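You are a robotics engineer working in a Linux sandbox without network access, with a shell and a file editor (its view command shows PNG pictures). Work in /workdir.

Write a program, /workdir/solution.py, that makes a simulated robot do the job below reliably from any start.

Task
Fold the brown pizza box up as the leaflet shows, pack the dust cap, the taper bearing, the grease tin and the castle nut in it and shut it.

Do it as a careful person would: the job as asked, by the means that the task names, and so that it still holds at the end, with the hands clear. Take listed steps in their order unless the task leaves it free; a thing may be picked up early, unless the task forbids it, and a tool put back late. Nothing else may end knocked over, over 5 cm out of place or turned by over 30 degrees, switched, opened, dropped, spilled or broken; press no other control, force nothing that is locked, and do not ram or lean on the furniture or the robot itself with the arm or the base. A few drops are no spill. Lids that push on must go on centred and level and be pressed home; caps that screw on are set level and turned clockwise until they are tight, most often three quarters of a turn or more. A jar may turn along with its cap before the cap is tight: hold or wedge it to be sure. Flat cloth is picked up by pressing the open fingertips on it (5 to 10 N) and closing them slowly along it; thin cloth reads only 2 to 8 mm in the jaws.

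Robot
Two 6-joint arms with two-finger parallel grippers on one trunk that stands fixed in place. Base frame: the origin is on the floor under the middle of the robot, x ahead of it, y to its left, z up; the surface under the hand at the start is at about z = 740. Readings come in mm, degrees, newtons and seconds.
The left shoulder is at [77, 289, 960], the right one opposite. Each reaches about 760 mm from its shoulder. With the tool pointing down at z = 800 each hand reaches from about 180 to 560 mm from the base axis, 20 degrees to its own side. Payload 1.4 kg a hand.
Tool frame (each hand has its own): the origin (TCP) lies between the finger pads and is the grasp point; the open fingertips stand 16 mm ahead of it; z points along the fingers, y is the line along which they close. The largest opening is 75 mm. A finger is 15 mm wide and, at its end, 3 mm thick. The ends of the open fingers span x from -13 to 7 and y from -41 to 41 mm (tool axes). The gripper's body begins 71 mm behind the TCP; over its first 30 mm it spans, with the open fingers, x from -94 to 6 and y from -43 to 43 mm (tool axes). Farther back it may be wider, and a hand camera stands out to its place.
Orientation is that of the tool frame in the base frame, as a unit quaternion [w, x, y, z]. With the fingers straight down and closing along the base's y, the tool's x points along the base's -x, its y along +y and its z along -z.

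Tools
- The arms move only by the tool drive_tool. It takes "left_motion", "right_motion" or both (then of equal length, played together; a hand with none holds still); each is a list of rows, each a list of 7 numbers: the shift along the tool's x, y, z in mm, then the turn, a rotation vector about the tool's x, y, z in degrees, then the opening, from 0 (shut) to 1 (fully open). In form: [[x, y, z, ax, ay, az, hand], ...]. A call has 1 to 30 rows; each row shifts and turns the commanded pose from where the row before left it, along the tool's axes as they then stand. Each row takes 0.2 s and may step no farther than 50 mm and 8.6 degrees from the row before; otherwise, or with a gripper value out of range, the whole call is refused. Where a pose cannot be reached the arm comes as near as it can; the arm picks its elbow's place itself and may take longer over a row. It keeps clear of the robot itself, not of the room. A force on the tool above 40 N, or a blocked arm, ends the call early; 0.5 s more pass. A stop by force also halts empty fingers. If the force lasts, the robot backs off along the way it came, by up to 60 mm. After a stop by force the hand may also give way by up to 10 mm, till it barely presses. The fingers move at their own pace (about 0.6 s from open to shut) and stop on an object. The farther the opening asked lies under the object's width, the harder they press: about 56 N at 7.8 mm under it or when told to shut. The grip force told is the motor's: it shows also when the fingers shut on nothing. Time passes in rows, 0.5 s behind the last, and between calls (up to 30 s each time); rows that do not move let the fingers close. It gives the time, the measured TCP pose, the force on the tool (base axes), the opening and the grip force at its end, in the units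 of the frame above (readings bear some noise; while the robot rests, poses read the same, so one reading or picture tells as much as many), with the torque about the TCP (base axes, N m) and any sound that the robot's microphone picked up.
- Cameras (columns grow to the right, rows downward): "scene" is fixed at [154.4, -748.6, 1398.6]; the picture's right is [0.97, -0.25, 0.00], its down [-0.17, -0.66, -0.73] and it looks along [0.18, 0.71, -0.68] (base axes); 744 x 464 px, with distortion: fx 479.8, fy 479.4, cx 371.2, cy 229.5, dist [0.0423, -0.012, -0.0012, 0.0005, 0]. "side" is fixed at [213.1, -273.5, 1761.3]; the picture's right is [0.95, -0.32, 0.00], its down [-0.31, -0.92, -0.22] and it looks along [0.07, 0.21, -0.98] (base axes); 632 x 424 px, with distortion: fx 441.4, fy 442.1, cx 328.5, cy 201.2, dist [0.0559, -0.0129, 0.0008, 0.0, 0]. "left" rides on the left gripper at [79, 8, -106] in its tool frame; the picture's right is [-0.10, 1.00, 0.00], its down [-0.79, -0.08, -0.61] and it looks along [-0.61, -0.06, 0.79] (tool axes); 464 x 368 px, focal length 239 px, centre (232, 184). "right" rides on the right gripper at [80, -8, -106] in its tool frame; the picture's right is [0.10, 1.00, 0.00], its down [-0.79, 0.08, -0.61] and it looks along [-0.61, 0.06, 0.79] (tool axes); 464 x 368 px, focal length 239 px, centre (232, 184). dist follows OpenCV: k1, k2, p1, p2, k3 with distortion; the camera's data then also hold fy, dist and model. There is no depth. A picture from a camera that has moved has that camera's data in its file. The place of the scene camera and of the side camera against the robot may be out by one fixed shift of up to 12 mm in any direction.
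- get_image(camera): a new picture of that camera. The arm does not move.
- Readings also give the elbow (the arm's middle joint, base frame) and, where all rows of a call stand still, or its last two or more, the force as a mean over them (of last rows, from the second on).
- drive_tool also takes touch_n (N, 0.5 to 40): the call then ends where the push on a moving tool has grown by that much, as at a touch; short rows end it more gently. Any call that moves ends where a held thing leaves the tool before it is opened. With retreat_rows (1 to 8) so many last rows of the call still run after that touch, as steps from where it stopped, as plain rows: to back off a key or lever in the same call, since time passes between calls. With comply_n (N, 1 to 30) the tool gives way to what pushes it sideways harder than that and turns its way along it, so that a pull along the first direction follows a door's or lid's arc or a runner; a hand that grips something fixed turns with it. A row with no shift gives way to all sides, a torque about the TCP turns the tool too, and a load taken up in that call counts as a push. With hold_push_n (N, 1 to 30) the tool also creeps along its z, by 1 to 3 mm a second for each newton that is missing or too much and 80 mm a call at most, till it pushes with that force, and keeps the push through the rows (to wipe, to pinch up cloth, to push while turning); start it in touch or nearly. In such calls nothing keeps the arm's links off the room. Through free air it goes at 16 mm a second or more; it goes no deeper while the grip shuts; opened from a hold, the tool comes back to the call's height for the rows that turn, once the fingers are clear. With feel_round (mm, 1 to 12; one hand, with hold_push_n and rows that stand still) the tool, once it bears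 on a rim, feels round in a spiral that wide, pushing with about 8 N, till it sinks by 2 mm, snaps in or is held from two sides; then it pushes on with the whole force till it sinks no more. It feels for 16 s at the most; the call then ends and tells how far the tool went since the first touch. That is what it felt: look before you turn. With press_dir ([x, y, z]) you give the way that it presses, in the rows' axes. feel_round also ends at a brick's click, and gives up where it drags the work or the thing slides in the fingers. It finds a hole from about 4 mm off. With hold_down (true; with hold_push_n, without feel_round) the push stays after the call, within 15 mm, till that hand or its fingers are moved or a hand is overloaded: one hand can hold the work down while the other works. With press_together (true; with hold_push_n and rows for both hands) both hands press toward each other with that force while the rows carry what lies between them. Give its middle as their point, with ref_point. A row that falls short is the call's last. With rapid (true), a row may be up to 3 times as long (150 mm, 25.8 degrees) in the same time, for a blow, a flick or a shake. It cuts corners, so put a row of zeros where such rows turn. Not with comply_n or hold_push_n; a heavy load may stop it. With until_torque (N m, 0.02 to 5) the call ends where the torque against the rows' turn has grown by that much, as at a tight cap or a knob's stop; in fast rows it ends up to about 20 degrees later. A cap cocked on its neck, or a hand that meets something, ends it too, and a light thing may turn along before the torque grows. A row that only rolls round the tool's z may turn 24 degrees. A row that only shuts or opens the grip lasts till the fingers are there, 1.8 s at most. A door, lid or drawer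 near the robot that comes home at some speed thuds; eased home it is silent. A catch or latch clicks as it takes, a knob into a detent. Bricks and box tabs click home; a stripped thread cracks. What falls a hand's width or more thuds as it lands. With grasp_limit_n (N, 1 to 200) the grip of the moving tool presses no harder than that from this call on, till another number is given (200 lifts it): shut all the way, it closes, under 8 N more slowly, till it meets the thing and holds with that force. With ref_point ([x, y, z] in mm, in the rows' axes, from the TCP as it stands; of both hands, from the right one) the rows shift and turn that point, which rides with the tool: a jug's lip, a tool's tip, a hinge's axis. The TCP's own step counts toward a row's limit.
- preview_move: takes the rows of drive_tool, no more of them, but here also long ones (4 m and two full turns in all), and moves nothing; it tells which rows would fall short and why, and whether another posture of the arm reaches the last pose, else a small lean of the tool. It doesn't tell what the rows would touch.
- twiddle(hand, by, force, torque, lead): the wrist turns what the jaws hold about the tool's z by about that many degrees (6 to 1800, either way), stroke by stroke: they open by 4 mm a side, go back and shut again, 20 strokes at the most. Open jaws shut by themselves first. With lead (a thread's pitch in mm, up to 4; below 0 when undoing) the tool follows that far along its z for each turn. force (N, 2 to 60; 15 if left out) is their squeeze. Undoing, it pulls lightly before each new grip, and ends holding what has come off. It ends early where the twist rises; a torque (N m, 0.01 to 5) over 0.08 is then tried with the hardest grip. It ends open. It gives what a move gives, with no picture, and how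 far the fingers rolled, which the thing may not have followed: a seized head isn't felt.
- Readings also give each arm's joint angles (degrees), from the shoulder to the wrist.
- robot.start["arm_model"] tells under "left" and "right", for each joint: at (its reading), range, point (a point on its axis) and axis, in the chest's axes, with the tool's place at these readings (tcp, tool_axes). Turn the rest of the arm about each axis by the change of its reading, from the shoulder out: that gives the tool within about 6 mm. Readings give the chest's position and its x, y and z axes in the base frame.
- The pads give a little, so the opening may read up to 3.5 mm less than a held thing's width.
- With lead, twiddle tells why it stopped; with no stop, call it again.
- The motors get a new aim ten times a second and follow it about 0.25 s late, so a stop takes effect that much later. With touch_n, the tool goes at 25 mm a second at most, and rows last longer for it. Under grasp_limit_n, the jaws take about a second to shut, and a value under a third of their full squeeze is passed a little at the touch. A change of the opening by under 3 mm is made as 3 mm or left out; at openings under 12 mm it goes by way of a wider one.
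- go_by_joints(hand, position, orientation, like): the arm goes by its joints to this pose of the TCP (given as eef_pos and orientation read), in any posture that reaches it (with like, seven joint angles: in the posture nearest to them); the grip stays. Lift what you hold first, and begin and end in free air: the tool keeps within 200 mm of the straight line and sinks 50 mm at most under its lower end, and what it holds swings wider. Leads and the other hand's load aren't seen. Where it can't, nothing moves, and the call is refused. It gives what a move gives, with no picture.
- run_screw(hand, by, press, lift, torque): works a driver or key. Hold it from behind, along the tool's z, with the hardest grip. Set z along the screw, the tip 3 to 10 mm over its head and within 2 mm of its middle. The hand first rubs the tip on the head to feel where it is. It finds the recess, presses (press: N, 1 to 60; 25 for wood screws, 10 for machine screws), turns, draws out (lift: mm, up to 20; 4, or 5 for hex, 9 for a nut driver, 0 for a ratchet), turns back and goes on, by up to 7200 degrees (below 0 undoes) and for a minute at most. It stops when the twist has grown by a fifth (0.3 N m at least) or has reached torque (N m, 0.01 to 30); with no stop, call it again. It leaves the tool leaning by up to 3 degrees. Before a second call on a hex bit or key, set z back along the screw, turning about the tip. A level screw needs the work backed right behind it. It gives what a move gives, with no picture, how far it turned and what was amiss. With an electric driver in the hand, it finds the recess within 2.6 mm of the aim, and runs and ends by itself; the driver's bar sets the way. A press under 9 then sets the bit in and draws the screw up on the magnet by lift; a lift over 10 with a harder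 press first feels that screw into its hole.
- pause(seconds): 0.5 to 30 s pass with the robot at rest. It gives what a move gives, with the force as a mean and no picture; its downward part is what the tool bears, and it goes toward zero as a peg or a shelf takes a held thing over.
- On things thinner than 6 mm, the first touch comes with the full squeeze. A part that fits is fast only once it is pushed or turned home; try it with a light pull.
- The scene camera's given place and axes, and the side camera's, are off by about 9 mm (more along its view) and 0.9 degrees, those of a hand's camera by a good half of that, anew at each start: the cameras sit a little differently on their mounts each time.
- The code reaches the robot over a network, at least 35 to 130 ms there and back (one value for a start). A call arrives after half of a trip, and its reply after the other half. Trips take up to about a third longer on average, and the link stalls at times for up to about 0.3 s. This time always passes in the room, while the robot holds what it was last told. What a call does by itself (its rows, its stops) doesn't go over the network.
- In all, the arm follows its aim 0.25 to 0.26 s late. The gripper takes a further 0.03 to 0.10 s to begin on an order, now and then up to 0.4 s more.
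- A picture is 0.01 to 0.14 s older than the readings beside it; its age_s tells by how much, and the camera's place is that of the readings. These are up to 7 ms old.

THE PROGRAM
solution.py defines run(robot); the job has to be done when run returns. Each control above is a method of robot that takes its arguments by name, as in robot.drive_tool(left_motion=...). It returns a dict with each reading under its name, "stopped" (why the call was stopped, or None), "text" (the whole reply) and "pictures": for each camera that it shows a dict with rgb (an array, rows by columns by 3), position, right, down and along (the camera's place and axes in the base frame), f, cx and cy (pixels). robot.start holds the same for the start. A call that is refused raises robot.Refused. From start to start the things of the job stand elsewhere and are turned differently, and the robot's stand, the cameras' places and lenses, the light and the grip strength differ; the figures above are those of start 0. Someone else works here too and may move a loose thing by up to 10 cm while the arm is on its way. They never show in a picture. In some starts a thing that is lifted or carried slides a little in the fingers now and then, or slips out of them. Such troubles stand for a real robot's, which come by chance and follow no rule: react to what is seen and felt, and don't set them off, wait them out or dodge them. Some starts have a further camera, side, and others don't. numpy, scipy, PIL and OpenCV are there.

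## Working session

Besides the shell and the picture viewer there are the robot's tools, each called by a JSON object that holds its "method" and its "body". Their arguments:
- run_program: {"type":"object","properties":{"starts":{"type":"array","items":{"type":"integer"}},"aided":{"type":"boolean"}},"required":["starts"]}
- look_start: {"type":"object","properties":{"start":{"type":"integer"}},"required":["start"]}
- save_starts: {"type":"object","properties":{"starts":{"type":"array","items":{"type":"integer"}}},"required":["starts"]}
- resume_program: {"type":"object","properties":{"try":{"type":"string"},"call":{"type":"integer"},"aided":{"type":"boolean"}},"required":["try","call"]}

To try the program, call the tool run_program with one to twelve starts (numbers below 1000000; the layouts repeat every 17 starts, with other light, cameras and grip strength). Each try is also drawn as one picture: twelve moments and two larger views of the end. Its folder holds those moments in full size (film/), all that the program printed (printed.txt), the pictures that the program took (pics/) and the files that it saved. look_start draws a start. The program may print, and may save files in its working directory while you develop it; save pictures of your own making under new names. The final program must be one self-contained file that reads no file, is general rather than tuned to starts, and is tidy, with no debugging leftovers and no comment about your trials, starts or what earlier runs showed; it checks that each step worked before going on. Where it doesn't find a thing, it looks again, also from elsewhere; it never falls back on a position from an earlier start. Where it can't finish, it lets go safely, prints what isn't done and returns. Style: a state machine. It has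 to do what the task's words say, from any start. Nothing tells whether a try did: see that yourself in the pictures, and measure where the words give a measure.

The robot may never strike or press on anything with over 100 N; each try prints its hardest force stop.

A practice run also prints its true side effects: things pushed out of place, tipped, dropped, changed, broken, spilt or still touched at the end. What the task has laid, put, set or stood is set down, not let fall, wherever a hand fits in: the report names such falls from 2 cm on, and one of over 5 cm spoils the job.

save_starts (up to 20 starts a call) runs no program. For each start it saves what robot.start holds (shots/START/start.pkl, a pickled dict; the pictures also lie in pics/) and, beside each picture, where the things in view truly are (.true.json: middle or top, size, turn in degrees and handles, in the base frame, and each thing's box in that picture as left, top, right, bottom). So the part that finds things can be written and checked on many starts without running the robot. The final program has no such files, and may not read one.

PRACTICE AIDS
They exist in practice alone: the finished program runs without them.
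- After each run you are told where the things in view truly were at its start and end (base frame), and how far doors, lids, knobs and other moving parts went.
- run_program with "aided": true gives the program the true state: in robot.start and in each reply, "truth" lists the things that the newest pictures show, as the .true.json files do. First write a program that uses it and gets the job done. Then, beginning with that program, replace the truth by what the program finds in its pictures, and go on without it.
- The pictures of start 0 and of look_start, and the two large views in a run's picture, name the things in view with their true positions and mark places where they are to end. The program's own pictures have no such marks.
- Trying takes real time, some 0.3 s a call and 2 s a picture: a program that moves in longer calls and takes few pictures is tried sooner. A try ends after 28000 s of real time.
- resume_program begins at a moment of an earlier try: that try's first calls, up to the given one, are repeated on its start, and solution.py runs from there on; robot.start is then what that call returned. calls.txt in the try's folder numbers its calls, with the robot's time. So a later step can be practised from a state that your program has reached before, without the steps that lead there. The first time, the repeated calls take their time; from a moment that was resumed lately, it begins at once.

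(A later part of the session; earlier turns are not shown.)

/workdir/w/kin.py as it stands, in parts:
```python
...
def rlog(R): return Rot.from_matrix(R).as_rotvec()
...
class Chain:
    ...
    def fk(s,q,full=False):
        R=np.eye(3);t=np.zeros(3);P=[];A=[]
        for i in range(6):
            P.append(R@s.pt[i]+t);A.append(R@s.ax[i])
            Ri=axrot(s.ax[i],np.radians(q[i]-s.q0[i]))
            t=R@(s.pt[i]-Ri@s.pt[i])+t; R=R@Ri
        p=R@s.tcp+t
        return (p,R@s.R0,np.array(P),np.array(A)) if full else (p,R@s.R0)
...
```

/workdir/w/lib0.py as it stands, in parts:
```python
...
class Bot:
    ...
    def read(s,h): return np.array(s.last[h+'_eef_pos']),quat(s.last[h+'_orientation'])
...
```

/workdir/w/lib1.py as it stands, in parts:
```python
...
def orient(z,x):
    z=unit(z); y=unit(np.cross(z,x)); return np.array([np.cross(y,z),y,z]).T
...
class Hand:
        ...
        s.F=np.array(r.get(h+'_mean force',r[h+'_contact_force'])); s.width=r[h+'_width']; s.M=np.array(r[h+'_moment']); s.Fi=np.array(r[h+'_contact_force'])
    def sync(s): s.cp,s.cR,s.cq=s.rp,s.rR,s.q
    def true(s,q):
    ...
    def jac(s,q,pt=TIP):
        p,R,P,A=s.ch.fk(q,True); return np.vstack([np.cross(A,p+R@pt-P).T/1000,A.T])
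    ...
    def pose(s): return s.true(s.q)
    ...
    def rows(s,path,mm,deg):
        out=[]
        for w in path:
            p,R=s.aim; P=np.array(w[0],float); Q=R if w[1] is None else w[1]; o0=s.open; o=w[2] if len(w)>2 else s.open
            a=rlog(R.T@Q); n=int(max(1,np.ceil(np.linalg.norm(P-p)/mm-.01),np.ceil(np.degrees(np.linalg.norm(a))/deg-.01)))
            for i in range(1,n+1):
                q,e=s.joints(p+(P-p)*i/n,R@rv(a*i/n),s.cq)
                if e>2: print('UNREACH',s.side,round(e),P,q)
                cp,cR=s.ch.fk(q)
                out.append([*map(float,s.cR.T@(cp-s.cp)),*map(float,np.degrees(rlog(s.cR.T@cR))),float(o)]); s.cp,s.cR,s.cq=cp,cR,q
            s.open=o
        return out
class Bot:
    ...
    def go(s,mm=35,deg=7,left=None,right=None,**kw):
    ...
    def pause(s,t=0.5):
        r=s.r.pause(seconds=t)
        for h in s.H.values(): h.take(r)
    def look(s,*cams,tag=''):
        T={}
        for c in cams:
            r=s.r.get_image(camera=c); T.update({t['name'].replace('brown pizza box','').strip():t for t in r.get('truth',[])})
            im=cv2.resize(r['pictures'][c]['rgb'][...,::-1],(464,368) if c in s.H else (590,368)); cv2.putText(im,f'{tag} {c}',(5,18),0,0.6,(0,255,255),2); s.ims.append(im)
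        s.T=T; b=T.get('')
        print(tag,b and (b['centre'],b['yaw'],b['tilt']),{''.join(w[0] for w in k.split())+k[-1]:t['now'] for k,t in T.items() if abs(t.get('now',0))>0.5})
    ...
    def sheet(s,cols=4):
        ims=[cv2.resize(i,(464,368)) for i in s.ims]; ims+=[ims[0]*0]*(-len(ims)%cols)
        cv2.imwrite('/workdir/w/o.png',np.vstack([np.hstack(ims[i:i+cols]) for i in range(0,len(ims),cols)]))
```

```bash
cd /workdir; cat > w/kfit.py <<'E'
import sys; sys.path.insert(0,'w')
from lib1 import *
np.set_printoptions(precision=2,suppress=True,linewidth=200)
L=pickle.load(open('w/k.pkl','rb')); st,cal=pickle.load(open('w/cal7.pkl','rb'))
for h,n in enumerate(('left','right')):
    A=L[:,h]; H=Hand(st,n,cal[n]); J=H.jac(A[10,18:])
    dx=np.array([J@np.radians(a[:6]) for a in A]); dx[:,:3]*=1000; dx[:,3:]=np.degrees(dx[:,3:])
    print(n,A[10,18:]); print(np.c_[dx,A[:,12:18]][4:21].round(1))
    T=A[:,15:18]@J[:3]
    for j in range(5):
        c=np.polyfit(np.radians(A[:,j]),T[:,j],1); print(j,c,np.std(np.polyval(c,np.radians(A[:,j]))-T[:,j]).round(3),np.ptp(T[:,j]).round(2))
E
python3 w/kfit.py
```

```text
left [ 39.28  31.04 122.54  30.73  87.1   41.23]
[[-0.2 -0.5 -1.5 -0.1  0.1 -0.2  0.2  0.5 -3.5 -0.6  0.2  4.6]
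 [ 1.  -0.  -4.8  0.1 -0.3 -0.  -1.1 -0.  -4.4  2.2  0.8 18.6]
 [ 3.5 -3.  -5.6 -0.4 -0.9  0.  -1.4 -0.6 -4.6  1.2  3.5 20.2]
 [-6.   4.1 -2.   1.3  1.1 -0.  -1.7  0.8 -3.9  4.7 -1.  14.2]
 [ 1.3  2.5 -3.7  0.9 -0.4 -0.5  0.4  1.1 -4.3 -1.7  0.5 13. ]
 [ 6.   3.5 -5.7  1.2 -1.5 -0.5  0.9  1.4 -4.7 -2.1  0.3 16.5]
 [ 6.1 -6.6 -3.6 -0.5 -1.5  0.4 -0.4 -0.7 -3.9 -2.3  4.3  8.5]
 [-4.   4.9 -3.1  1.3  0.2  0.1 -1.1  0.8 -4.6  4.  -1.4 15.3]
 [-1.6 -1.1 -5.4  0.1 -0.1  0.2 -1.6 -0.2 -4.7  3.3  3.8 21.5]
 [-4.5  2.5 -3.1  0.6  0.5  0.2 -1.4  0.1 -4.2  5.  -0.9 13.6]
 [ 1.4 -2.  -2.5 -0.4 -0.6  0.   0.4  0.2 -3.8 -2.8  2.2  5.1]
 [ 6.1  2.  -3.9  0.5 -1.7 -0.4  1.5  0.8 -3.9 -4.5  0.3  5.6]
 [ 3.4 -1.5 -6.   0.  -1.3  0.1 -0.4 -0.3 -3.9  1.5  1.9 13.4]
 [ 3.1 -0.1 -5.3  0.1 -1.3 -0.1  0.4  0.5 -3.9  2.5 -1.6 10.6]
 [-1.2  4.8 -2.5  1.1 -0.6 -0.4  1.   1.4 -3.9  2.3 -3.3  8.1]
 [-1.2  1.1 -4.6  0.7 -0.5  0.1 -1.1  0.1 -4.3  1.7  2.4 15.9]
 [ 0.2  0.  -1.5  0.5 -0.3  0.1 -0.3  0.  -3.6 -2.8  2.5  2.2]]
0 [-85.08   0.  ] 0.381 2.18
1 [-260.96   -0.51] 1.339 6.04
2 [-171.86   -0.52] 1.167 4.9
3 [-29.38   0.14] 0.523 2.13
4 [-18.26  -0.02] 0.19 1.02
right [ 50.43  23.57 139.58  12.66 100.72 -38.24]
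[[  1.    0.9  -2.7   0.3  -0.2  -0.1  -1.   -0.9  -2.4  -3.4   1.1  14.7]
 [  1.3   2.2  -5.5   1.3   0.1  -0.3  -1.5  -2.   -3.9  -9.6   2.2  29.1]
 [  4.    0.2  -5.1   0.8  -0.3  -0.2  -2.   -3.5  -5.3 -12.    7.   31.1]
 [ -4.7   4.8  -3.6   1.5   1.5  -0.7  -3.1   0.4  -2.4  -1.   -2.9   9.9]
 [  3.2   5.   -5.    1.8   0.2  -0.1  -1.6  -1.1  -3.2 -10.8   1.4  24.6]
 [  8.7   7.7  -6.    2.2  -1.2   0.1  -1.8  -2.4  -4.8 -13.5   3.6  31.7]
 [  6.2  -4.2  -4.1  -0.3  -0.8   0.2  -0.7  -2.8  -3.5 -11.7   8.1  28.6]
 [ -2.5   6.   -5.3   1.6   1.1  -0.4  -2.6  -0.1  -2.3  -3.1  -2.7  13.1]
 [ -1.7   0.9  -6.5   1.1   1.1  -0.2  -1.7  -1.8  -3.3  -9.7   5.4  27.9]
 [ -3.9   3.7  -4.2   1.6   1.4  -0.4  -2.3  -0.7  -3.   -4.8  -0.8  19.9]
 [  2.5  -0.1  -3.7   0.7   0.1  -0.2  -0.9  -1.5  -2.7  -8.5   4.7  21.6]
 [  8.9   5.1  -4.5   1.9  -1.5   0.1  -1.4  -1.8  -3.9 -13.5   3.5  30.4]
 [  4.9   1.2  -5.5   1.3  -0.8  -0.   -2.   -2.6  -4.8  -9.6   4.7  30.6]
 [  5.4   2.9  -5.    1.4  -0.8  -0.   -2.   -2.2  -4.5  -9.6   1.6  29.5]
 [  2.    6.5  -4.1   1.7  -0.3  -0.2  -2.   -0.2  -2.6  -5.   -2.1  16.2]
 [ -0.7   2.7  -6.1   1.3   0.4  -0.3  -1.7  -1.4  -2.8  -7.3   4.2  26.2]
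 [  1.    1.1  -2.8   0.9   0.    0.   -1.2  -1.   -2.5  -4.9   3.5  12. ]]
0 [-171.11    0.11] 0.346 3.72
1 [-291.62   -0.32] 1.245 6.79
2 [-140.4    -0.39] 0.7 3.49
3 [-25.9    0.24] 0.425 2.49
4 [-16.96  -0.14] 0.328 1.52
```

```bash
cd /workdir; cat > solution.py <<'E'
import sys; sys.path.insert(0,'/workdir/w')
from lib1 import *
def run(robot):
    np.set_printoptions(precision=2,suppress=True,linewidth=200)
    b=Bot(robot,*pickle.load(open('/workdir/w/cal7.pkl','rb'))); o=np.array([433.2,-52.7,740]); L,Rr=b.H['left'],b.H['right']
    RR=orient([0.3,0,-1],[0,-1,0]); pr=o+[-180,-80,0]
    b.go(right=[(pr+[0,0,120],RR,0),(pr+[0,0,15],RR,0)]); H=Rr
    def pr_(t): print(t,(H.cq-H.q)[:5],(H.jac(H.q)[:3].T@H.F)[:5],H.F.round(1),(H.pose[0]-pr).round(1))
    b.go(right=[(pr+[0,0,2],RR,0)]*3); pr_('')
    for d in [(0,0,-6),(0,0,-6),(0,0,-10),(0,0,-6),(-8,0,-6),(0,0,10)]:
        b.go(right=[(pr+d,RR,0)]); pr_(d)
        for t in (0.5,4): b.pause(t); pr_(t)
    print(b.last['text'])
E
```

```text
(no output)
```

{"method": "run_program", "body": {"starts": [7], "aided": true}}

```text
start 7: the program ran to its end; ended at 44 s after 20 calls; force stops 0; side effects: none; picture: runs/007_start7/film.png
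truly, at the start (base frame, mm): brown pizza box middle [433.0, -53.0, 741.0], turned 0.0 degrees; dust cap middle [291.0, -372.0, 749.0], turned -15.0 degrees; brown pizza box inside top [433.0, -51.0, 743.0], turned 0.0 degrees; taper bearing middle [398.0, -391.0, 749.0], turned -2.0 degrees; grease tin middle [548.0, 400.0, 749.0], turned -127.0 degrees; castle nut middle [306.0, 323.0, 749.0], turned 110.0 degrees; brown pizza box left front ear middle [323.0, -167.0, 741.0], turned to -0.0 degrees (shut 90.0, open 0.0); brown pizza box wall top middle [433.0, -196.0, 741.0], turned to -0.0 degrees (shut 90.0, open 0.0); brown pizza box front wall middle [433.0, -168.0, 741.0], turned to -0.0 degrees (shut 90.0, open 0.0); brown pizza box inner wall middle [432.0, -225.0, 741.0], turned to -0.0 degrees (shut 90.0, open 0.0); brown pizza box left side middle [323.0, -52.0, 741.0], turned to 0.0 degrees (shut 90.0, open 0.0); brown pizza box left back ear middle [324.0, 62.0, 741.0], turned to 0.0 degrees (shut 90.0, open 0.0); brown pizza box right front ear middle [542.0, -168.0, 741.0], turned to -0.0 degrees (shut 90.0, open 0.0); brown pizza box left lid wing middle [335.0, 175.0, 741.0], turned to 0.0 degrees (shut 90.0, open 0.0); brown pizza box back wall middle [434.0, 62.0, 741.0], turned to -0.0 degrees (shut 90.0, open 0.0); brown pizza box right side middle [543.0, -53.0, 741.0], turned to 0.0 degrees (shut 90.0, open 0.0)
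truly, at the end (base frame, mm): brown pizza box middle [433.0, -53.0, 741.0], turned 0.0 degrees; dust cap middle [291.0, -372.0, 749.0], turned -15.0 degrees; brown pizza box inside top [433.0, -51.0, 743.0], turned 0.0 degrees; taper bearing middle [398.0, -391.0, 749.0], turned -2.0 degrees; grease tin middle [548.0, 400.0, 749.0], turned -127.0 degrees; castle nut middle [306.0, 323.0, 749.0], turned 110.0 degrees; brown pizza box left front ear middle [323.0, -167.0, 741.0], turned to -0.0 degrees (shut 90.0, open 0.0); brown pizza box left side middle [323.0, -52.0, 741.0], turned to 0.0 degrees (shut 90.0, open 0.0); brown pizza box front wall middle [433.0, -168.0, 741.0], turned to -0.0 degrees (shut 90.0, open 0.0); brown pizza box wall top middle [433.0, -196.0, 741.0], turned to -0.0 degrees (shut 90.0, open 0.0); brown pizza box inner wall middle [432.0, -225.0, 741.0], turned to -0.0 degrees (shut 90.0, open 0.0); brown pizza box left back ear middle [324.0, 62.0, 741.0], turned to 0.0 degrees (shut 90.0, open 0.0); brown pizza box back wall middle [434.0, 62.0, 741.0], turned to -0.0 degrees (shut 90.0, open 0.0); brown pizza box right front ear middle [542.0, -168.0, 741.0], turned to -0.0 degrees (shut 90.0, open 0.0); brown pizza box left lid wing middle [335.0, 175.0, 741.0], turned to 0.0 degrees (shut 90.0, open 0.0); brown pizza box right side middle [543.0, -53.0, 741.0], turned to 0.0 degrees (shut 90.0, open 0.0)
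truly, parts that move: brown pizza box left front ear turns from 90 (shut) to 0 (open) degrees: -0 at the start, -0 to -0 on the way, -0 at the end; brown pizza box wall top turns from 90 (shut) to 0 (open) degrees: -0 at the start, -0 to -0 on the way, -0 at the end; brown pizza box front wall turns from 90 (shut) to 0 (open) degrees: -0 at the start, -0 to -0 on the way, -0 at the end; brown pizza box inner wall turns from 90 (shut) to 0 (open) degrees: -0 at the start, -0 to -0 on the way, -0 at the end; brown pizza box left side turns from 90 (shut) to 0 (open) degrees: 0 at the start, 0 to 0 on the way, 0 at the end; brown pizza box left back ear turns from 90 (shut) to 0 (open) degrees: 0 at the start, 0 to 0 on the way, 0 at the end; brown pizza box right front ear turns from 90 (shut) to 0 (open) degrees: -0 at the start, -0 to -0 on the way, -0 at the end; brown pizza box left lid wing turns from 90 (shut) to 0 (open) degrees: 0 at the start, 0 to 0 on the way, 0 at the end
-0.01 -1.08  0.09] [ 0.88 -3.35 -0.78  0.98  0.4 ] [-5.1  0.7 18.1] [-0.2 -1.3 -2.3]
4 [ 0.12  0.82  0.13 -1.24 -0.01] [ 0.97 -3.32 -0.79  0.96  0.33] [-5.3  1.  17.9] [-0.2 -1.3 -2.4]
(0, 0, -6) [ 0.04  0.85  0.03 -1.09 -0.15] [ 0.97 -3.44 -0.9   0.93  0.37] [-5.2  1.  18.3] [-0.2 -1.3 -2.3]
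0.5 [ 0.04  0.85  0.03 -1.09 -0.15] [ 1.   -3.34 -0.85  0.92  0.31] [-5.3  1.1 17.8] [-0.2 -1.3 -2.3]
4 [ 0.06  0.84  0.04 -1.09 -0.14] [ 1.08 -3.36 -0.9   0.89  0.26] [-5.5  1.4 17.8] [-0.1 -1.3 -2.3]
(0, 0, -10) [ 0.    1.56  0.02 -1.93 -0.36] [ 1.73 -5.58 -1.77  1.26  0.48] [-8.2  2.7 28.8] [-0.3 -2.2 -3.2]
0.5 [ 0.    1.43  0.02 -1.92 -0.34] [ 1.91 -5.75 -2.1   1.09  0.37] [-8.2  3.7 28.8] [-0.6 -2.5 -3.7]
4 [-0.07  1.39  0.04 -1.92 -0.46] [ 1.93 -5.72 -2.15  1.04  0.36] [-8.1  3.8 28.5] [-0.7 -2.5 -3.7]
(0, 0, -6) [-0.22  0.76 -0.07 -0.87 -0.51] [ 1.25 -2.93 -1.    0.61  0.  ] [-5.3  2.4 14.9] [-0.4 -1.2 -2.5]
0.5 [-0.22  0.76 -0.07 -0.87 -0.51] [ 1.42 -3.   -1.23  0.47 -0.12] [-5.4  3.2 14.6] [-0.4 -1.2 -2.5]
4 [-0.22  0.76 -0.07 -0.87 -0.51] [ 1.38 -2.98 -1.18  0.49 -0.09] [-5.4  3.  14.7] [-0.4 -1.2 -2.5]
(-8, 0, -6) [ 0.43  0.61 -0.06  0.43 -0.91] [-0.01 -1.19 -1.7  -0.74  0.29] [2.6 1.9 2.3] [-1.6 -0.3 -2.1]
0.5 [ 0.43  0.61 -0.06  0.43 -0.91] [-0.02 -1.25 -1.69 -0.7   0.32] [2.5 1.8 2.7] [-1.6 -0.3 -2.1]
4 [ 0.43  0.61 -0.06  0.43 -0.91] [-0.02 -1.13 -1.53 -0.63  0.29] [2.3 1.6 2.4] [-1.6 -0.3 -2.1]
(0, 0, 10) [ 0.11  0.25 -0.07 -0.06 -0.19] [ 0.34  0.6   0.18 -0.17 -0.43] [-0.7  1.2 -3.2] [ 0.9 -0.7 11.1]
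0.5 [ 0.04  0.29 -0.17  0.1  -0.32] [ 0.17  0.34  0.03 -0.15 -0.23] [-0.1  0.7 -2. ] [ 0.9 -0.7 11.2]
4 [ 0.11  0.3  -0.11  0.05 -0.2 ] [ 0.18  0.4   0.12 -0.11 -0.25] [-0.3  0.7 -2.1] [ 1.1 -0.5 11.3]
time: 38.4
left_eef_pos: [262.8, 71.6, 1010.8]
left_orientation: [-0.001, 0.003, 1.0, -0.002]
left_contact_force: [-1.1, 0.0, 0.1]
left_moment: [-0.01, 0.0, -0.01]
left_width: 75.0
left_finger_force: 0.0
left_joint angles: [42.7, 14.6, 0.0, 81.1, 84.3, 89.7, 42.3]
left_elbow: [124.1, 241.0, 1215.0]
right_eef_pos: [256.8, -152.7, 765.2]
right_orientation: [0.05, -0.693, 0.712, -0.099]
right_contact_force: [-0.7, 1.2, -3.2]
right_moment: [0.03, -0.09, -0.02]
right_width: 0.0
right_finger_force: 44.2
right_joint angles: [51.1, 20.7, 0.0, 138.9, 15.9, 102.0, -37.8]
right_elbow: [131.0, -212.0, 1207.0]
right joints allow a turn about the tool's z of: [50.0, -20.0]
chest position: [0.0, -0.1, 960.1]
chest axes: [[1.0, 0.0, 0.0], [0.0, 1.0, 0.0], [0.0, 0.0, 1.0]]
```

```bash
cd /workdir; head -8 runs/007*/printed.txt
```

```text
 [ 0.14  0.22  0.1  -0.33  0.42] [-0.01 -0.43 -0.22  0.04  0.13] [-0. -0.  2.] [-0.2  0.5  2.7]
(0, 0, -6) [ 0.17  0.91  0.01 -1.09  0.09] [ 1.02 -3.09 -0.34  1.19  0.24] [-6.3  0.5 17.8] [-0.2 -1.2 -2.3]
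0.5 [ 0.18  0.92 -0.01 -1.08  0.09] [ 0.88 -3.35 -0.78  0.98  0.4 ] [-5.1  0.7 18.1] [-0.2 -1.3 -2.3]
4 [ 0.12  0.82  0.13 -1.24 -0.01] [ 0.97 -3.32 -0.79  0.96  0.33] [-5.3  1.  17.9] [-0.2 -1.3 -2.4]
(0, 0, -6) [ 0.04  0.85  0.03 -1.09 -0.15] [ 0.97 -3.44 -0.9   0.93  0.37] [-5.2  1.  18.3] [-0.2 -1.3 -2.3]
0.5 [ 0.04  0.85  0.03 -1.09 -0.15] [ 1.   -3.34 -0.85  0.92  0.31] [-5.3  1.1 17.8] [-0.2 -1.3 -2.3]
4 [ 0.06  0.84  0.04 -1.09 -0.14] [ 1.08 -3.36 -0.9   0.89  0.26] [-5.5  1.4 17.8] [-0.1 -1.3 -2.3]
(0, 0, -10) [ 0.    1.56  0.02 -1.93 -0.36] [ 1.73 -5.58 -1.77  1.26  0.48] [-8.2  2.7 28.8] [-0.3 -2.2 -3.2]
```

```bash
cd /workdir
python3 - <<'E'
s=open('w/lib1.py').read()
s=s.replace("def sync(s): s.cp,s.cR,s.cq=s.rp,s.rR,s.q","def sync(s): s.cp,s.cR,s.cq=s.rp,s.rR,s.q; s.f=np.zeros(3)")
s=s.replace("            a=rlog(R.T@Q); n=","            f0=s.f; f=np.array(w[3],float) if len(w)>3 else np.zeros(3); s.f=f\n            a=rlog(R.T@Q); n=")
s=s.replace("cp,cR=s.ch.fk(q)\n","cp,cR=s.ch.fk(q+np.degrees(s.jac(q)[:3].T@(f0+(f-f0)*i/n)/KJ))\n")
s=s.replace("TIP=np","KJ=np.array([150,230,150,32,18,10.])\nTIP=np")
open('w/lib1.py','w').write(s)
import pickle
st,cal=pickle.load(open('w/cal7.pkl','rb')); cal['left'][8]+=2.5; cal['right'][8]+=1.5; pickle.dump((st,cal),open('w/cal7.pkl','wb'))
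E
cat > solution.py <<'E'
import sys; sys.path.insert(0,'/workdir/w')
from lib1 import *
def run(robot):
    b=Bot(robot,*pickle.load(open('/workdir/w/cal7.pkl','rb'))); o=np.array([433.2,-52.7,740]); L,Rr=b.H['left'],b.H['right']
    RL=orient([0.25,-0.45,-1],[-0.6,0.8,0])
    RR=orient([0.3,0,-1],[0,-1,0])
    b.go(left=[(o+[10,50,120],RL,0),(o+[10,50,15],RL,0)],right=[(o+[-141,-50,120],RR,0),(o+[-141,-50,15],RR,0)])
    b.go(mm=5,left=[(o+[10,50,4],RL,0),(o+[10,50,3],RL,0,(0,0,-20))]); b.st('left',o)
    for z in (3,1):
        b.go(right=[(o+[-140,-50,z],RR,0)]*3); b.st('right',o)
    for f in (2,4,6,8):
        b.go(right=[(o+[-137,-50,0.5],RR,0,(f,0,0))]*3); b.st('right',o)
    b.look('right',tag='b')
    for a in (5,10,20,40,60):
        t=np.radians(a); b.go(mm=3,right=[(o+[-84-53*np.cos(t),-50,53*np.sin(t)],RR,0,(6*np.cos(t),0,1-4*np.sin(t)))]); b.st('right',o); b.look('right',tag=str(a))
    b.go(right=[(o+[-150,-50,60],RR,0)]); b.look('right','scene',tag='off')
    b.sheet()
E
```

```text
(no output)
```

{"method": "run_program", "body": {"starts": [7], "aided": true}}

```text
start 7: the program ran to its end; ended at 22 s after 22 calls; force stops 0; side effects: kit box is still touched; picture: runs/008_start7/film.png
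truly, at the start (base frame, mm): brown pizza box middle [433.0, -53.0, 741.0], turned 0.0 degrees; dust cap middle [291.0, -372.0, 749.0], turned -15.0 degrees; brown pizza box inside top [433.0, -51.0, 743.0], turned 0.0 degrees; taper bearing middle [398.0, -391.0, 749.0], turned -2.0 degrees; grease tin middle [548.0, 400.0, 749.0], turned -127.0 degrees; castle nut middle [306.0, 323.0, 749.0], turned 110.0 degrees; brown pizza box left front ear middle [323.0, -167.0, 741.0], turned to -0.0 degrees (shut 90.0, open 0.0); brown pizza box wall top middle [433.0, -196.0, 741.0], turned to -0.0 degrees (shut 90.0, open 0.0); brown pizza box front wall middle [433.0, -168.0, 741.0], turned to -0.0 degrees (shut 90.0, open 0.0); brown pizza box inner wall middle [432.0, -225.0, 741.0], turned to -0.0 degrees (shut 90.0, open 0.0); brown pizza box left side middle [323.0, -52.0, 741.0], turned to 0.0 degrees (shut 90.0, open 0.0); brown pizza box left back ear middle [324.0, 62.0, 741.0], turned to 0.0 degrees (shut 90.0, open 0.0); brown pizza box right front ear middle [542.0, -168.0, 741.0], turned to -0.0 degrees (shut 90.0, open 0.0); brown pizza box left lid wing middle [335.0, 175.0, 741.0], turned to 0.0 degrees (shut 90.0, open 0.0); brown pizza box back wall middle [434.0, 62.0, 741.0], turned to -0.0 degrees (shut 90.0, open 0.0); brown pizza box right side middle [543.0, -53.0, 741.0], turned to 0.0 degrees (shut 90.0, open 0.0)
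truly, at the end (base frame, mm): brown pizza box middle [434.0, -53.0, 741.0], turned 0.0 degrees; dust cap middle [291.0, -372.0, 749.0], turned -15.0 degrees; brown pizza box inside top [434.0, -52.0, 743.0], turned 0.0 degrees; taper bearing middle [398.0, -391.0, 749.0], turned -2.0 degrees; grease tin middle [548.0, 400.0, 749.0], turned -127.0 degrees; castle nut middle [306.0, 323.0, 749.0], turned 110.0 degrees; brown pizza box back wall middle [434.0, 61.0, 741.0], turned to 0.0 degrees (shut 90.0, open 0.0); brown pizza box left side middle [324.0, -53.0, 741.0], turned to 0.0 degrees (shut 90.0, open 0.0); brown pizza box left front ear middle [323.0, -168.0, 742.0], turned to -0.0 degrees (shut 90.0, open 0.0); brown pizza box right back ear middle [544.0, 60.0, 742.0], turned to 0.0 degrees (shut 90.0, open 0.0); brown pizza box right side middle [543.0, -54.0, 741.0], turned to 0.0 degrees (shut 90.0, open 0.0); brown pizza box left back ear middle [325.0, 62.0, 742.0], turned to 0.0 degrees (shut 90.0, open 0.0); brown pizza box lid middle [435.0, 171.0, 742.0], turned to -0.0 degrees (shut 90.0, open 0.0); brown pizza box front wall middle [433.0, -168.0, 742.0], turned to -0.0 degrees (shut 90.0, open 0.0); brown pizza box wall top middle [433.0, -197.0, 742.0], turned to -0.0 degrees (shut 90.0, open 0.0); brown pizza box right lid wing middle [534.0, 174.0, 742.0], turned to 0.0 degrees (shut 90.0, open 0.0)
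truly, parts that move: brown pizza box left front ear turns from 90 (shut) to 0 (open) degrees: -0 at the start, -0 to -0 on the way, -0 at the end; brown pizza box wall top turns from 90 (shut) to 0 (open) degrees: -0 at the start, -0 to -0 on the way, -0 at the end; brown pizza box front wall turns from 90 (shut) to 0 (open) degrees: -0 at the start, -0 to -0 on the way, -0 at the end; brown pizza box inner wall turns from 90 (shut) to 0 (open) degrees: -0 at the start, -0 to -0 on the way, -0 at the end; brown pizza box left side turns from 90 (shut) to 0 (open) degrees: 0 at the start, 0 to 0 on the way, 0 at the end; brown pizza box left back ear turns from 90 (shut) to 0 (open) degrees: 0 at the start, 0 to 0 on the way, 0 at the end; brown pizza box right front ear turns from 90 (shut) to 0 (open) degrees: -0 at the start, -0 to -0 on the way, -0 at the end; brown pizza box left lid wing turns from 90 (shut) to 0 (open) degrees: 0 at the start, 0 to 0 on the way, 0 at the end
    left tip [ 2.9 56.3 -6. ] aim [10. 50.  3.] F [-5.6  4.6 32.6] w 0.0
    right tip [-141.6  -51.4    3.6] aim [-140.  -50.    3.] F [-0.3  0.2  2.2] w 0.0
    right tip [-142.3  -51.4    1.9] aim [-140.  -50.    1.] F [-0.2 -0.6  2. ] w 0.0
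    right tip [-134.   -50.3    3.1] aim [-137.   -50.     0.5] F [-2.1 -1.5  1. ] w 0.0
    right tip [-127.1  -49.4    5.3] aim [-137.   -50.     0.5] F [-1.2 -1.4  0.9] w 0.0
    right tip [-121.3  -47.3    8.2] aim [-137.   -50.     0.5] F [-0.8 -0.6  0.9] w 0.0
    right tip [-117.   -45.9    9.6] aim [-137.   -50.     0.5] F [ 0.9  2.4 -1.4] w 0.0
b ([433.0, -53.0, 741.0], 0.0, 0) {}
    right tip [-119.1  -46.5   11.1] aim [-136.8  -50.     4.6] F [ 2.3  1.6 -2.2] w 0.0
5 ([433.0, -53.0, 741.0], 0.0, 0) {}
    right tip [-118.7  -46.6   14.7] aim [-136.2  -50.     9.2] F [-0.7 -0.5 -2.3] w 0.0
10 ([433.0, -53.0, 741.0], 0.0, 0) {}
    right tip [-117.9  -47.    22.9] aim [-133.8  -50.    18.1] F [ 0.1  0.8 -2.9] w 0.0
20 ([433.0, -53.0, 741.0], 0.0, 0) {}
    right tip [-113.7  -49.    37. ] aim [-124.6  -50.    34.1] F [ 0.6  0.4 -2.2] w 0.0
40 ([434.0, -53.0, 741.0], 0.0, 0) {}
    right tip [-104.3  -48.7   46.5] aim [-110.5  -50.    45.9] F [-2.1 -0.4 -1.5] w 0.0
60 ([434.0, -53.0, 741.0], 0.0, 0) {}
off ([434.0, -53.0, 741.0], 0.0, 0) {}
```

```bash
cd /workdir; cat > solution.py <<'E'
import sys; sys.path.insert(0,'/workdir/w')
from lib1 import *
def run(robot):
    b=Bot(robot,*pickle.load(open('/workdir/w/cal7.pkl','rb'))); o=np.array([433.2,-52.7,740]); L,Rr=b.H['left'],b.H['right']
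    RL=orient([0.25,-0.45,-1],[-0.6,0.8,0])
    RR=orient([0.1,0,-1],[0,-1,0])
    b.go(left=[(o+[10,50,120],RL,0),(o+[10,50,15],RL,0)],right=[(o+[-139,-50,120],RR,0),(o+[-139,-50,15],RR,0)])
    b.go(mm=5,left=[(o+[10,50,4],RL,0),(o+[10,50,3],RL,0,(0,0,-10))]); b.st('left',o)
    for z in (3,0,-1.5):
        b.go(right=[(o+[-138,-50,z],RR,0)]*3); b.st('right',o)
    for u in (-135,-132,-129,-126):
        b.go(right=[(o+[u,-50,-1.5],RR,0)]*3); b.st('right',o)
    b.look('right',tag='b')
    for z in (0,2,4,8):
        b.go(right=[(o+[-126,-50,z],RR,0)]*3); b.st('right',o)
    b.look('right',tag='c')
    for a in (20,40,60):
        t=np.radians(a); b.go(mm=3,right=[(o+[-84-53*np.cos(t)+11,-50,53*np.sin(t)-2],RR,0)]); b.st('right',o); b.look('right',tag=str(a))
    b.go(right=[(o+[-150,-50,60],RR,0)]); b.look('right','scene',tag='off')
    b.sheet()
E
```

```text
(no output)
```

{"method": "run_program", "body": {"starts": [7], "aided": true}}

```text
start 7: the program ran to its end; ended at 26 s after 24 calls; force stops 0; side effects: kit box is still touched; picture: runs/009_start7/film.png
truly, at the start (base frame, mm): brown pizza box middle [433.0, -53.0, 741.0], turned 0.0 degrees; dust cap middle [291.0, -372.0, 749.0], turned -15.0 degrees; brown pizza box inside top [433.0, -51.0, 743.0], turned 0.0 degrees; taper bearing middle [398.0, -391.0, 749.0], turned -2.0 degrees; grease tin middle [548.0, 400.0, 749.0], turned -127.0 degrees; castle nut middle [306.0, 323.0, 749.0], turned 110.0 degrees; brown pizza box left front ear middle [323.0, -167.0, 741.0], turned to -0.0 degrees (shut 90.0, open 0.0); brown pizza box wall top middle [433.0, -196.0, 741.0], turned to -0.0 degrees (shut 90.0, open 0.0); brown pizza box front wall middle [433.0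, -168.0, 741.0], turned to -0.0 degrees (shut 90.0, open 0.0); brown pizza box inner wall middle [432.0, -225.0, 741.0], turned to -0.0 degrees (shut 90.0, open 0.0); brown pizza box left side middle [323.0, -52.0, 741.0], turned to 0.0 degrees (shut 90.0, open 0.0); brown pizza box left back ear middle [324.0, 62.0, 741.0], turned to 0.0 degrees (shut 90.0, open 0.0); brown pizza box right front ear middle [542.0, -168.0, 741.0], turned to -0.0 degrees (shut 90.0, open 0.0); brown pizza box left lid wing middle [335.0, 175.0, 741.0], turned to 0.0 degrees (shut 90.0, open 0.0); brown pizza box back wall middle [434.0, 62.0, 741.0], turned to -0.0 degrees (shut 90.0, open 0.0); brown pizza box right side middle [543.0, -53.0, 741.0], turned to 0.0 degrees (shut 90.0, open 0.0)
truly, at the end (base frame, mm): brown pizza box middle [434.0, -54.0, 741.0], turned 0.0 degrees; dust cap middle [291.0, -372.0, 749.0], turned -15.0 degrees; brown pizza box inside top [434.0, -52.0, 743.0], turned 0.0 degrees; taper bearing middle [398.0, -391.0, 749.0], turned -2.0 degrees; grease tin middle [548.0, 400.0, 749.0], turned -127.0 degrees; castle nut middle [306.0, 323.0, 749.0], turned 110.0 degrees; brown pizza box back wall middle [434.0, 61.0, 741.0], turned to 0.0 degrees (shut 90.0, open 0.0); brown pizza box left side middle [324.0, -53.0, 742.0], turned to 1.2 degrees (shut 90.0, open 0.0); brown pizza box left front ear middle [324.0, -168.0, 742.0], turned to 0.0 degrees (shut 90.0, open 0.0); brown pizza box right back ear middle [544.0, 60.0, 741.0], turned to 0.0 degrees (shut 90.0, open 0.0); brown pizza box right side middle [544.0, -54.0, 741.0], turned to 0.0 degrees (shut 90.0, open 0.0); brown pizza box left back ear middle [325.0, 61.0, 742.0], turned to 0.0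 degrees (shut 90.0, open 0.0); brown pizza box lid middle [435.0, 171.0, 741.0], turned to -0.0 degrees (shut 90.0, open 0.0); brown pizza box front wall middle [434.0, -168.0, 742.0], turned to -0.0 degrees (shut 90.0, open 0.0); brown pizza box wall top middle [434.0, -197.0, 742.0], turned to -0.0 degrees (shut 90.0, open 0.0); brown pizza box right lid wing middle [534.0, 174.0, 742.0], turned to 0.0 degrees (shut 90.0, open 0.0)
truly, parts that move: brown pizza box left front ear turns from 90 (shut) to 0 (open) degrees: -0 at the start, -0 to -0 on the way, 0 at the end; brown pizza box wall top turns from 90 (shut) to 0 (open) degrees: -0 at the start, -0 to -0 on the way, -0 at the end; brown pizza box front wall turns from 90 (shut) to 0 (open) degrees: -0 at the start, -0 to -0 on the way, -0 at the end; brown pizza box inner wall turns from 90 (shut) to 0 (open) degrees: -0 at the start, -0 to -0 on the way, 0 at the end; brown pizza box left side turns from 90 (shut) to 0 (open) degrees: 0 at the start, 0 to 1.8 on the way, 1.2 at the end; brown pizza box left back ear turns from 90 (shut) to 0 (open) degrees: 0 at the start, 0 to 0 on the way, 0 at the end; brown pizza box right front ear turns from 90 (shut) to 0 (open) degrees: -0 at the start, -0 to -0 on the way, -0 at the end; brown pizza box left lid wing turns from 90 (shut) to 0 (open) degrees: 0 at the start, 0 to 0 on the way, 0 at the end
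    left tip [ 7.4 52.6  2. ] aim [10. 50.  3.] F [-3.5  3.5 23.8] w 0.0
    right tip [-139.8  -51.5    3.4] aim [-138.  -50.    3.] F [-1.4 -0.8  1.6] w 0.0
    right tip [-139.6  -50.8    2.7] aim [-138.  -50.    0.] F [-0.6 -0.2  1.8] w 0.0
    right tip [-139.7  -51.     0.1] aim [-138.   -50.    -1.5] F [-2.8 -1.9  1.6] w 0.0
    right tip [-136.6  -49.9    0.1] aim [-135.   -50.    -1.5] F [-3.2 -1.9  1.4] w 0.0
    right tip [-136.2  -50.    -0.2] aim [-132.   -50.    -1.5] F [-4.4 -1.1  1.8] w 0.0
    right tip [-135.6  -50.2   -0.5] aim [-129.   -50.    -1.5] F [-5.4 -0.6  4.2] w 0.0
    right tip [-135.6  -50.3   -1.1] aim [-126.   -50.    -1.5] F [-6.8 -0.2  5.6] w 0.0
b ([433.0, -53.0, 741.0], 0.0, 0) {}
    right tip [-135.4  -50.2   -0.8] aim [-126.  -50.   -0.] F [-5.  -0.1  1.5] w 0.0
    right tip [-135.3  -50.1   -0.3] aim [-126.  -50.    2.] F [-3.3  0.8 -2.1] w 0.0
    right tip [-135.1  -50.3    1.2] aim [-126.  -50.    4.] F [ 1.4  2.9 -3.3] w 0.0
    right tip [-131.2  -50.7    6. ] aim [-126.  -50.    8.] F [ 0.1  0.7 -2.3] w 0.0
c ([434.0, -53.0, 741.0], 0.0, 0) {'lse': 1.2}
    right tip [-124.2  -48.9   14.4] aim [-122.8  -50.    16.1] F [-0.3  1.  -3. ] w 0.0
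20 ([434.0, -53.0, 741.0], 0.0, 0) {'lse': 1.2}
    right tip [-115.5  -48.1   31.1] aim [-113.6  -50.    32.1] F [-2.  -1.2 -0.4] w 0.0
40 ([434.0, -54.0, 741.0], 0.0, 0) {'lse': 1.2}
    right tip [-101.7  -48.3   42.9] aim [-99.5 -50.   43.9] F [ 0.3  1.2 -2. ] w 0.0
60 ([434.0, -54.0, 741.0], 0.0, 0) {'lse': 1.2}
off ([434.0, -54.0, 741.0], 0.0, 0) {'lse': 1.2}
```

```bash
cd /workdir; cat > solution.py <<'E'
import sys; sys.path.insert(0,'/workdir/w')
from lib1 import *
def run(robot):
    b=Bot(robot,*pickle.load(open('/workdir/w/cal7.pkl','rb'))); o=np.array([433.6,-52.7,740]); L,Rr=b.H['left'],b.H['right']
    RL=orient([0.25,-0.45,-1],[-0.6,0.8,0])
    b.go(left=[(o+[30,50,120],RL,0),(o+[30,50,15],RL,0)],right=[(o+[-139,-50,120],orient([0.1,0,-1],[0,-1,0]),0)])
    b.go(mm=5,left=[(o+[30,50,4],RL,0),(o+[30,50,3],RL,0,(0,0,-8))]); b.st('left',o)
    for name,tilt,op,F in (('closed',6,0,7),('closed',25,0,7),('open',12,0.5,7),('open',35,0.5,7)):
        R=orient([np.tan(np.radians(tilt)),0,-1],[0,-1,0]); sg=np.sign(R[0,1])
        ref=R@[0,sg*(2.5 if op==0 else -op*37.5),0]; low=(R@[0,-sg*(2.5+op*37.5),0])[2]
        P=lambda u,z: o+[u-ref[0],-50,z-low]
        b.go(right=[(P(-137,40),R,op),(P(-137,8),R,op)]); b.go(mm=2,right=[(P(-136.5,-2),R,op)]*3)
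        e=lambda: (Rr.pose[0]-P(0,0)).round(1)
        print(name,tilt,e(),Rr.F); z0=min(e()[2],0.5)
        b.go(right=[(P(-135,z0),R,op,(F*k/4,0,-2)) for k in (1,2,3,4,4)]); print('  push',e(),Rr.F)
        for z in (2,5,12):
            b.go(mm=1,right=[(P(-135+z*z/100,z0+z),R,op,(F,0,0))]); print('  up',z,e(),Rr.F)
        b.look('right',tag=name+str(tilt))
        b.go(right=[(P(-145,15),R,op),(P(-145,50),R,op)]); b.look('right',tag='off')
        R=orient([0,0,-1],[0,-1,0]); b.go(right=[(o+[-122,-50,45],R,0)]); b.go(mm=8,right=[(o+[-128,-50,1],R,0)]*2+[(o+[-128,-50,40],R,0)])
    b.sheet()
E
```

```text
(no output)
```

{"method": "run_program", "body": {"starts": [7], "aided": true}}

```text
start 7: the program ran to its end; ended at 65 s after 46 calls; force stops 0; side effects: kit box is still touched; picture: runs/010_start7/film.png
truly, at the start (base frame, mm): brown pizza box middle [433.0, -53.0, 741.0], turned 0.0 degrees; dust cap middle [291.0, -372.0, 749.0], turned -15.0 degrees; brown pizza box inside top [433.0, -51.0, 743.0], turned 0.0 degrees; taper bearing middle [398.0, -391.0, 749.0], turned -2.0 degrees; grease tin middle [548.0, 400.0, 749.0], turned -127.0 degrees; castle nut middle [306.0, 323.0, 749.0], turned 110.0 degrees; brown pizza box left front ear middle [323.0, -167.0, 741.0], turned to -0.0 degrees (shut 90.0, open 0.0); brown pizza box wall top middle [433.0, -196.0, 741.0], turned to -0.0 degrees (shut 90.0, open 0.0); brown pizza box front wall middle [433.0, -168.0, 741.0], turned to -0.0 degrees (shut 90.0, open 0.0); brown pizza box inner wall middle [432.0, -225.0, 741.0], turned to -0.0 degrees (shut 90.0, open 0.0); brown pizza box left side middle [323.0, -52.0, 741.0], turned to 0.0 degrees (shut 90.0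, open 0.0); brown pizza box left back ear middle [324.0, 62.0, 741.0], turned to 0.0 degrees (shut 90.0, open 0.0); brown pizza box right front ear middle [542.0, -168.0, 741.0], turned to -0.0 degrees (shut 90.0, open 0.0); brown pizza box left lid wing middle [335.0, 175.0, 741.0], turned to 0.0 degrees (shut 90.0, open 0.0); brown pizza box back wall middle [434.0, 62.0, 741.0], turned to -0.0 degrees (shut 90.0, open 0.0); brown pizza box right side middle [543.0, -53.0, 741.0], turned to 0.0 degrees (shut 90.0, open 0.0)
truly, at the end (base frame, mm): brown pizza box middle [438.0, -56.0, 741.0], turned 1.0 degrees; dust cap middle [291.0, -372.0, 749.0], turned -15.0 degrees; brown pizza box inside top [438.0, -54.0, 743.0], turned 1.0 degrees; taper bearing middle [398.0, -391.0, 749.0], turned -2.0 degrees; grease tin middle [548.0, 400.0, 749.0], turned -127.0 degrees; castle nut middle [306.0, 323.0, 749.0], turned 110.0 degrees; brown pizza box back wall middle [435.0, 59.0, 741.0], turned to 0.0 degrees (shut 90.0, open 0.0); brown pizza box left side middle [328.0, -58.0, 742.0], turned to 0.0 degrees (shut 90.0, open 0.0); brown pizza box left front ear middle [330.0, -173.0, 742.0], turned to 0.0 degrees (shut 90.0, open 0.0); brown pizza box right back ear middle [545.0, 61.0, 742.0], turned to 0.0 degrees (shut 90.0, open 0.0); brown pizza box right side middle [547.0, -54.0, 742.0], turned to 0.0 degrees (shut 90.0, open 0.0); brown pizza box left back ear middle [326.0, 56.0, 742.0], turned to 0.0 degrees (shut 90.0, open 0.0); brown pizza box front wall middle [440.0, -171.0, 742.0], turned to -0.0 degrees (shut 90.0, open 0.0); brown pizza box lid middle [433.0, 168.0, 742.0], turned to -0.0 degrees (shut 90.0, open 0.0); brown pizza box wall top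 middle [440.0, -199.0, 742.0], turned to 0.0 degrees (shut 90.0, open 0.0); brown pizza box right lid wing middle [532.0, 174.0, 741.0], turned to 0.0 degrees (shut 90.0, open 0.0)
truly, parts that move: brown pizza box left front ear turns from 90 (shut) to 0 (open) degrees: -0 at the start, -0 to -0 on the way, 0 at the end; brown pizza box wall top turns from 90 (shut) to 0 (open) degrees: -0 at the start, -0 to -0 on the way, 0 at the end; brown pizza box front wall turns from 90 (shut) to 0 (open) degrees: -0 at the start, -0 to -0 on the way, -0 at the end; brown pizza box inner wall turns from 90 (shut) to 0 (open) degrees: -0 at the start, -0 to -0 on the way, 0 at the end; brown pizza box left side turns from 90 (shut) to 0 (open) degrees: 0 at the start, 0 to 0.2 on the way, 0 at the end; brown pizza box left back ear turns from 90 (shut) to 0 (open) degrees: 0 at the start, 0 to 0 on the way, 0 at the end; brown pizza box right front ear turns from 90 (shut) to 0 (open) degrees: -0 at the start, -0 to -0 on the way, 0 at the end; brown pizza box left lid wing turns from 90 (shut) to 0 (open) degrees: 0 at the start, 0 to 0 on the way, 0 at the end
    left tip [28.1 52.5  2.7] aim [30. 50.  3.] F [-0.4  1.5 19.6] w 0.0
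closed 6 [-138.3    0.4   -1.1] [-2.5 -1.2  3.8]
  push [-130.6    1.4    0.6] [-5.   0.4 -0.2]
  up 2 [-118.9    2.5    5.9] [-0.2  0.9 -3.3]
  up 5 [-115.2    5.5    9.1] [ 2.4  1.6 -3. ]
  up 12 [-114.6    4.8   16.2] [-0.1  1.  -2.6]
closed6 ([437.0, -55.0, 741.0], 1.0, 0) {}
off ([437.0, -55.0, 741.0], 1.0, 0) {}
closed 25 [-138.3   -0.    -1.4] [-2.2 -0.4  4.7]
  push [-120.5    3.     5.3] [-1.7  0.1 -0.7]
  up 2 [-119.4    4.1    8.8] [ 0.3  1.  -3.7]
  up 5 [-118.3    4.5   12.3] [ 0.6  0.4 -3. ]
  up 12 [-117.1    4.6   18.2] [-0.7  0.8 -2. ]
closed25 ([437.0, -55.0, 741.0], 1.0, 0) {}
off ([437.0, -55.0, 741.0], 1.0, 0) {}
open 12 [-136.5    1.3   -0.2] [ 0.1 -0.1  2.2]
  push [-119.3    2.4    4.5] [-1.1  0.3 -1.9]
  up 2 [-114.5    3.5    8.7] [ 2.2  2.1 -2.1]
  up 5 [-113.8    4.3   11.7] [ 0.8  0.7 -2.8]
  up 12 [-111.9    3.8   18.3] [ 3.1  3.  -2.2]
open12 ([437.0, -55.0, 741.0], 1.0, 0) {}
off ([437.0, -56.0, 741.0], 1.0, 0) {}
open 35 [-136.8   -0.5   -0.9] [-5.2 -3.1  8.1]
  push [-125.1    2.9    6. ] [-0.7 -0.2 -1.3]
  up 2 [-121.9    3.3    9.7] [-0.6  0.   0.2]
  up 5 [-120.3    4.2   13. ] [ 0.3  1.  -2. ]
  up 12 [-120.4    3.7   19.4] [-0.4  0.1 -2.9]
open35 ([437.0, -56.0, 741.0], 1.0, 0) {}
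off ([437.0, -56.0, 741.0], 1.0, 0) {}
```

```bash
cd /workdir
cat > solution.py <<'E'
import sys; sys.path.insert(0,'/workdir/w')
from lib1 import *
def run(robot):
    b=Bot(robot,*pickle.load(open('/workdir/w/cal7.pkl','rb'))); o=np.array([433.2,-52.7,740]); L,Rr=b.H['left'],b.H['right']
    def W(u,z,t,g,f=0):
        R=orient([-np.tan(np.radians(t)),0,-1],[0,-1,0]); sg=np.sign(R[0,1])
        return (o+[u,-20,z]-R@[0,sg*g/2,0],R,g/75,(0,0,-f))
    b.go(left=[([330,130,850],orient([0,-0.5,-1],[0,1,0]),1)],right=[W(-69,100,2.5,70),W(-69,12,2.5,70)])
    b.go(mm=3,right=[W(-69,3,2.5,70)]+[W(-69,3,2.5,70,6)]*2); b.st('right',o); b.look('right',tag='a')
    b.go(right=[W(-70,3,2.5,63,6)]*4); b.st('right',o); b.look('right',tag='b')
    for u,t,g in ((-70,6,62),(-71,12,60),(-72,20,56),(-72,25,45),(-72,25,35),(-72,25,25)):
        b.go(deg=2,right=[W(u,3,t,g,6)]*2); b.st('right',o); b.look('right',tag=str(t)+'/'+str(g))
    b.go(right=[W(-72,3,25,45,6)]*3); b.look('right',tag='rel')
    b.pause(5); b.look('right','scene','left',tag='rel5')
    b.sheet()
E
```

```text
(no output)
```

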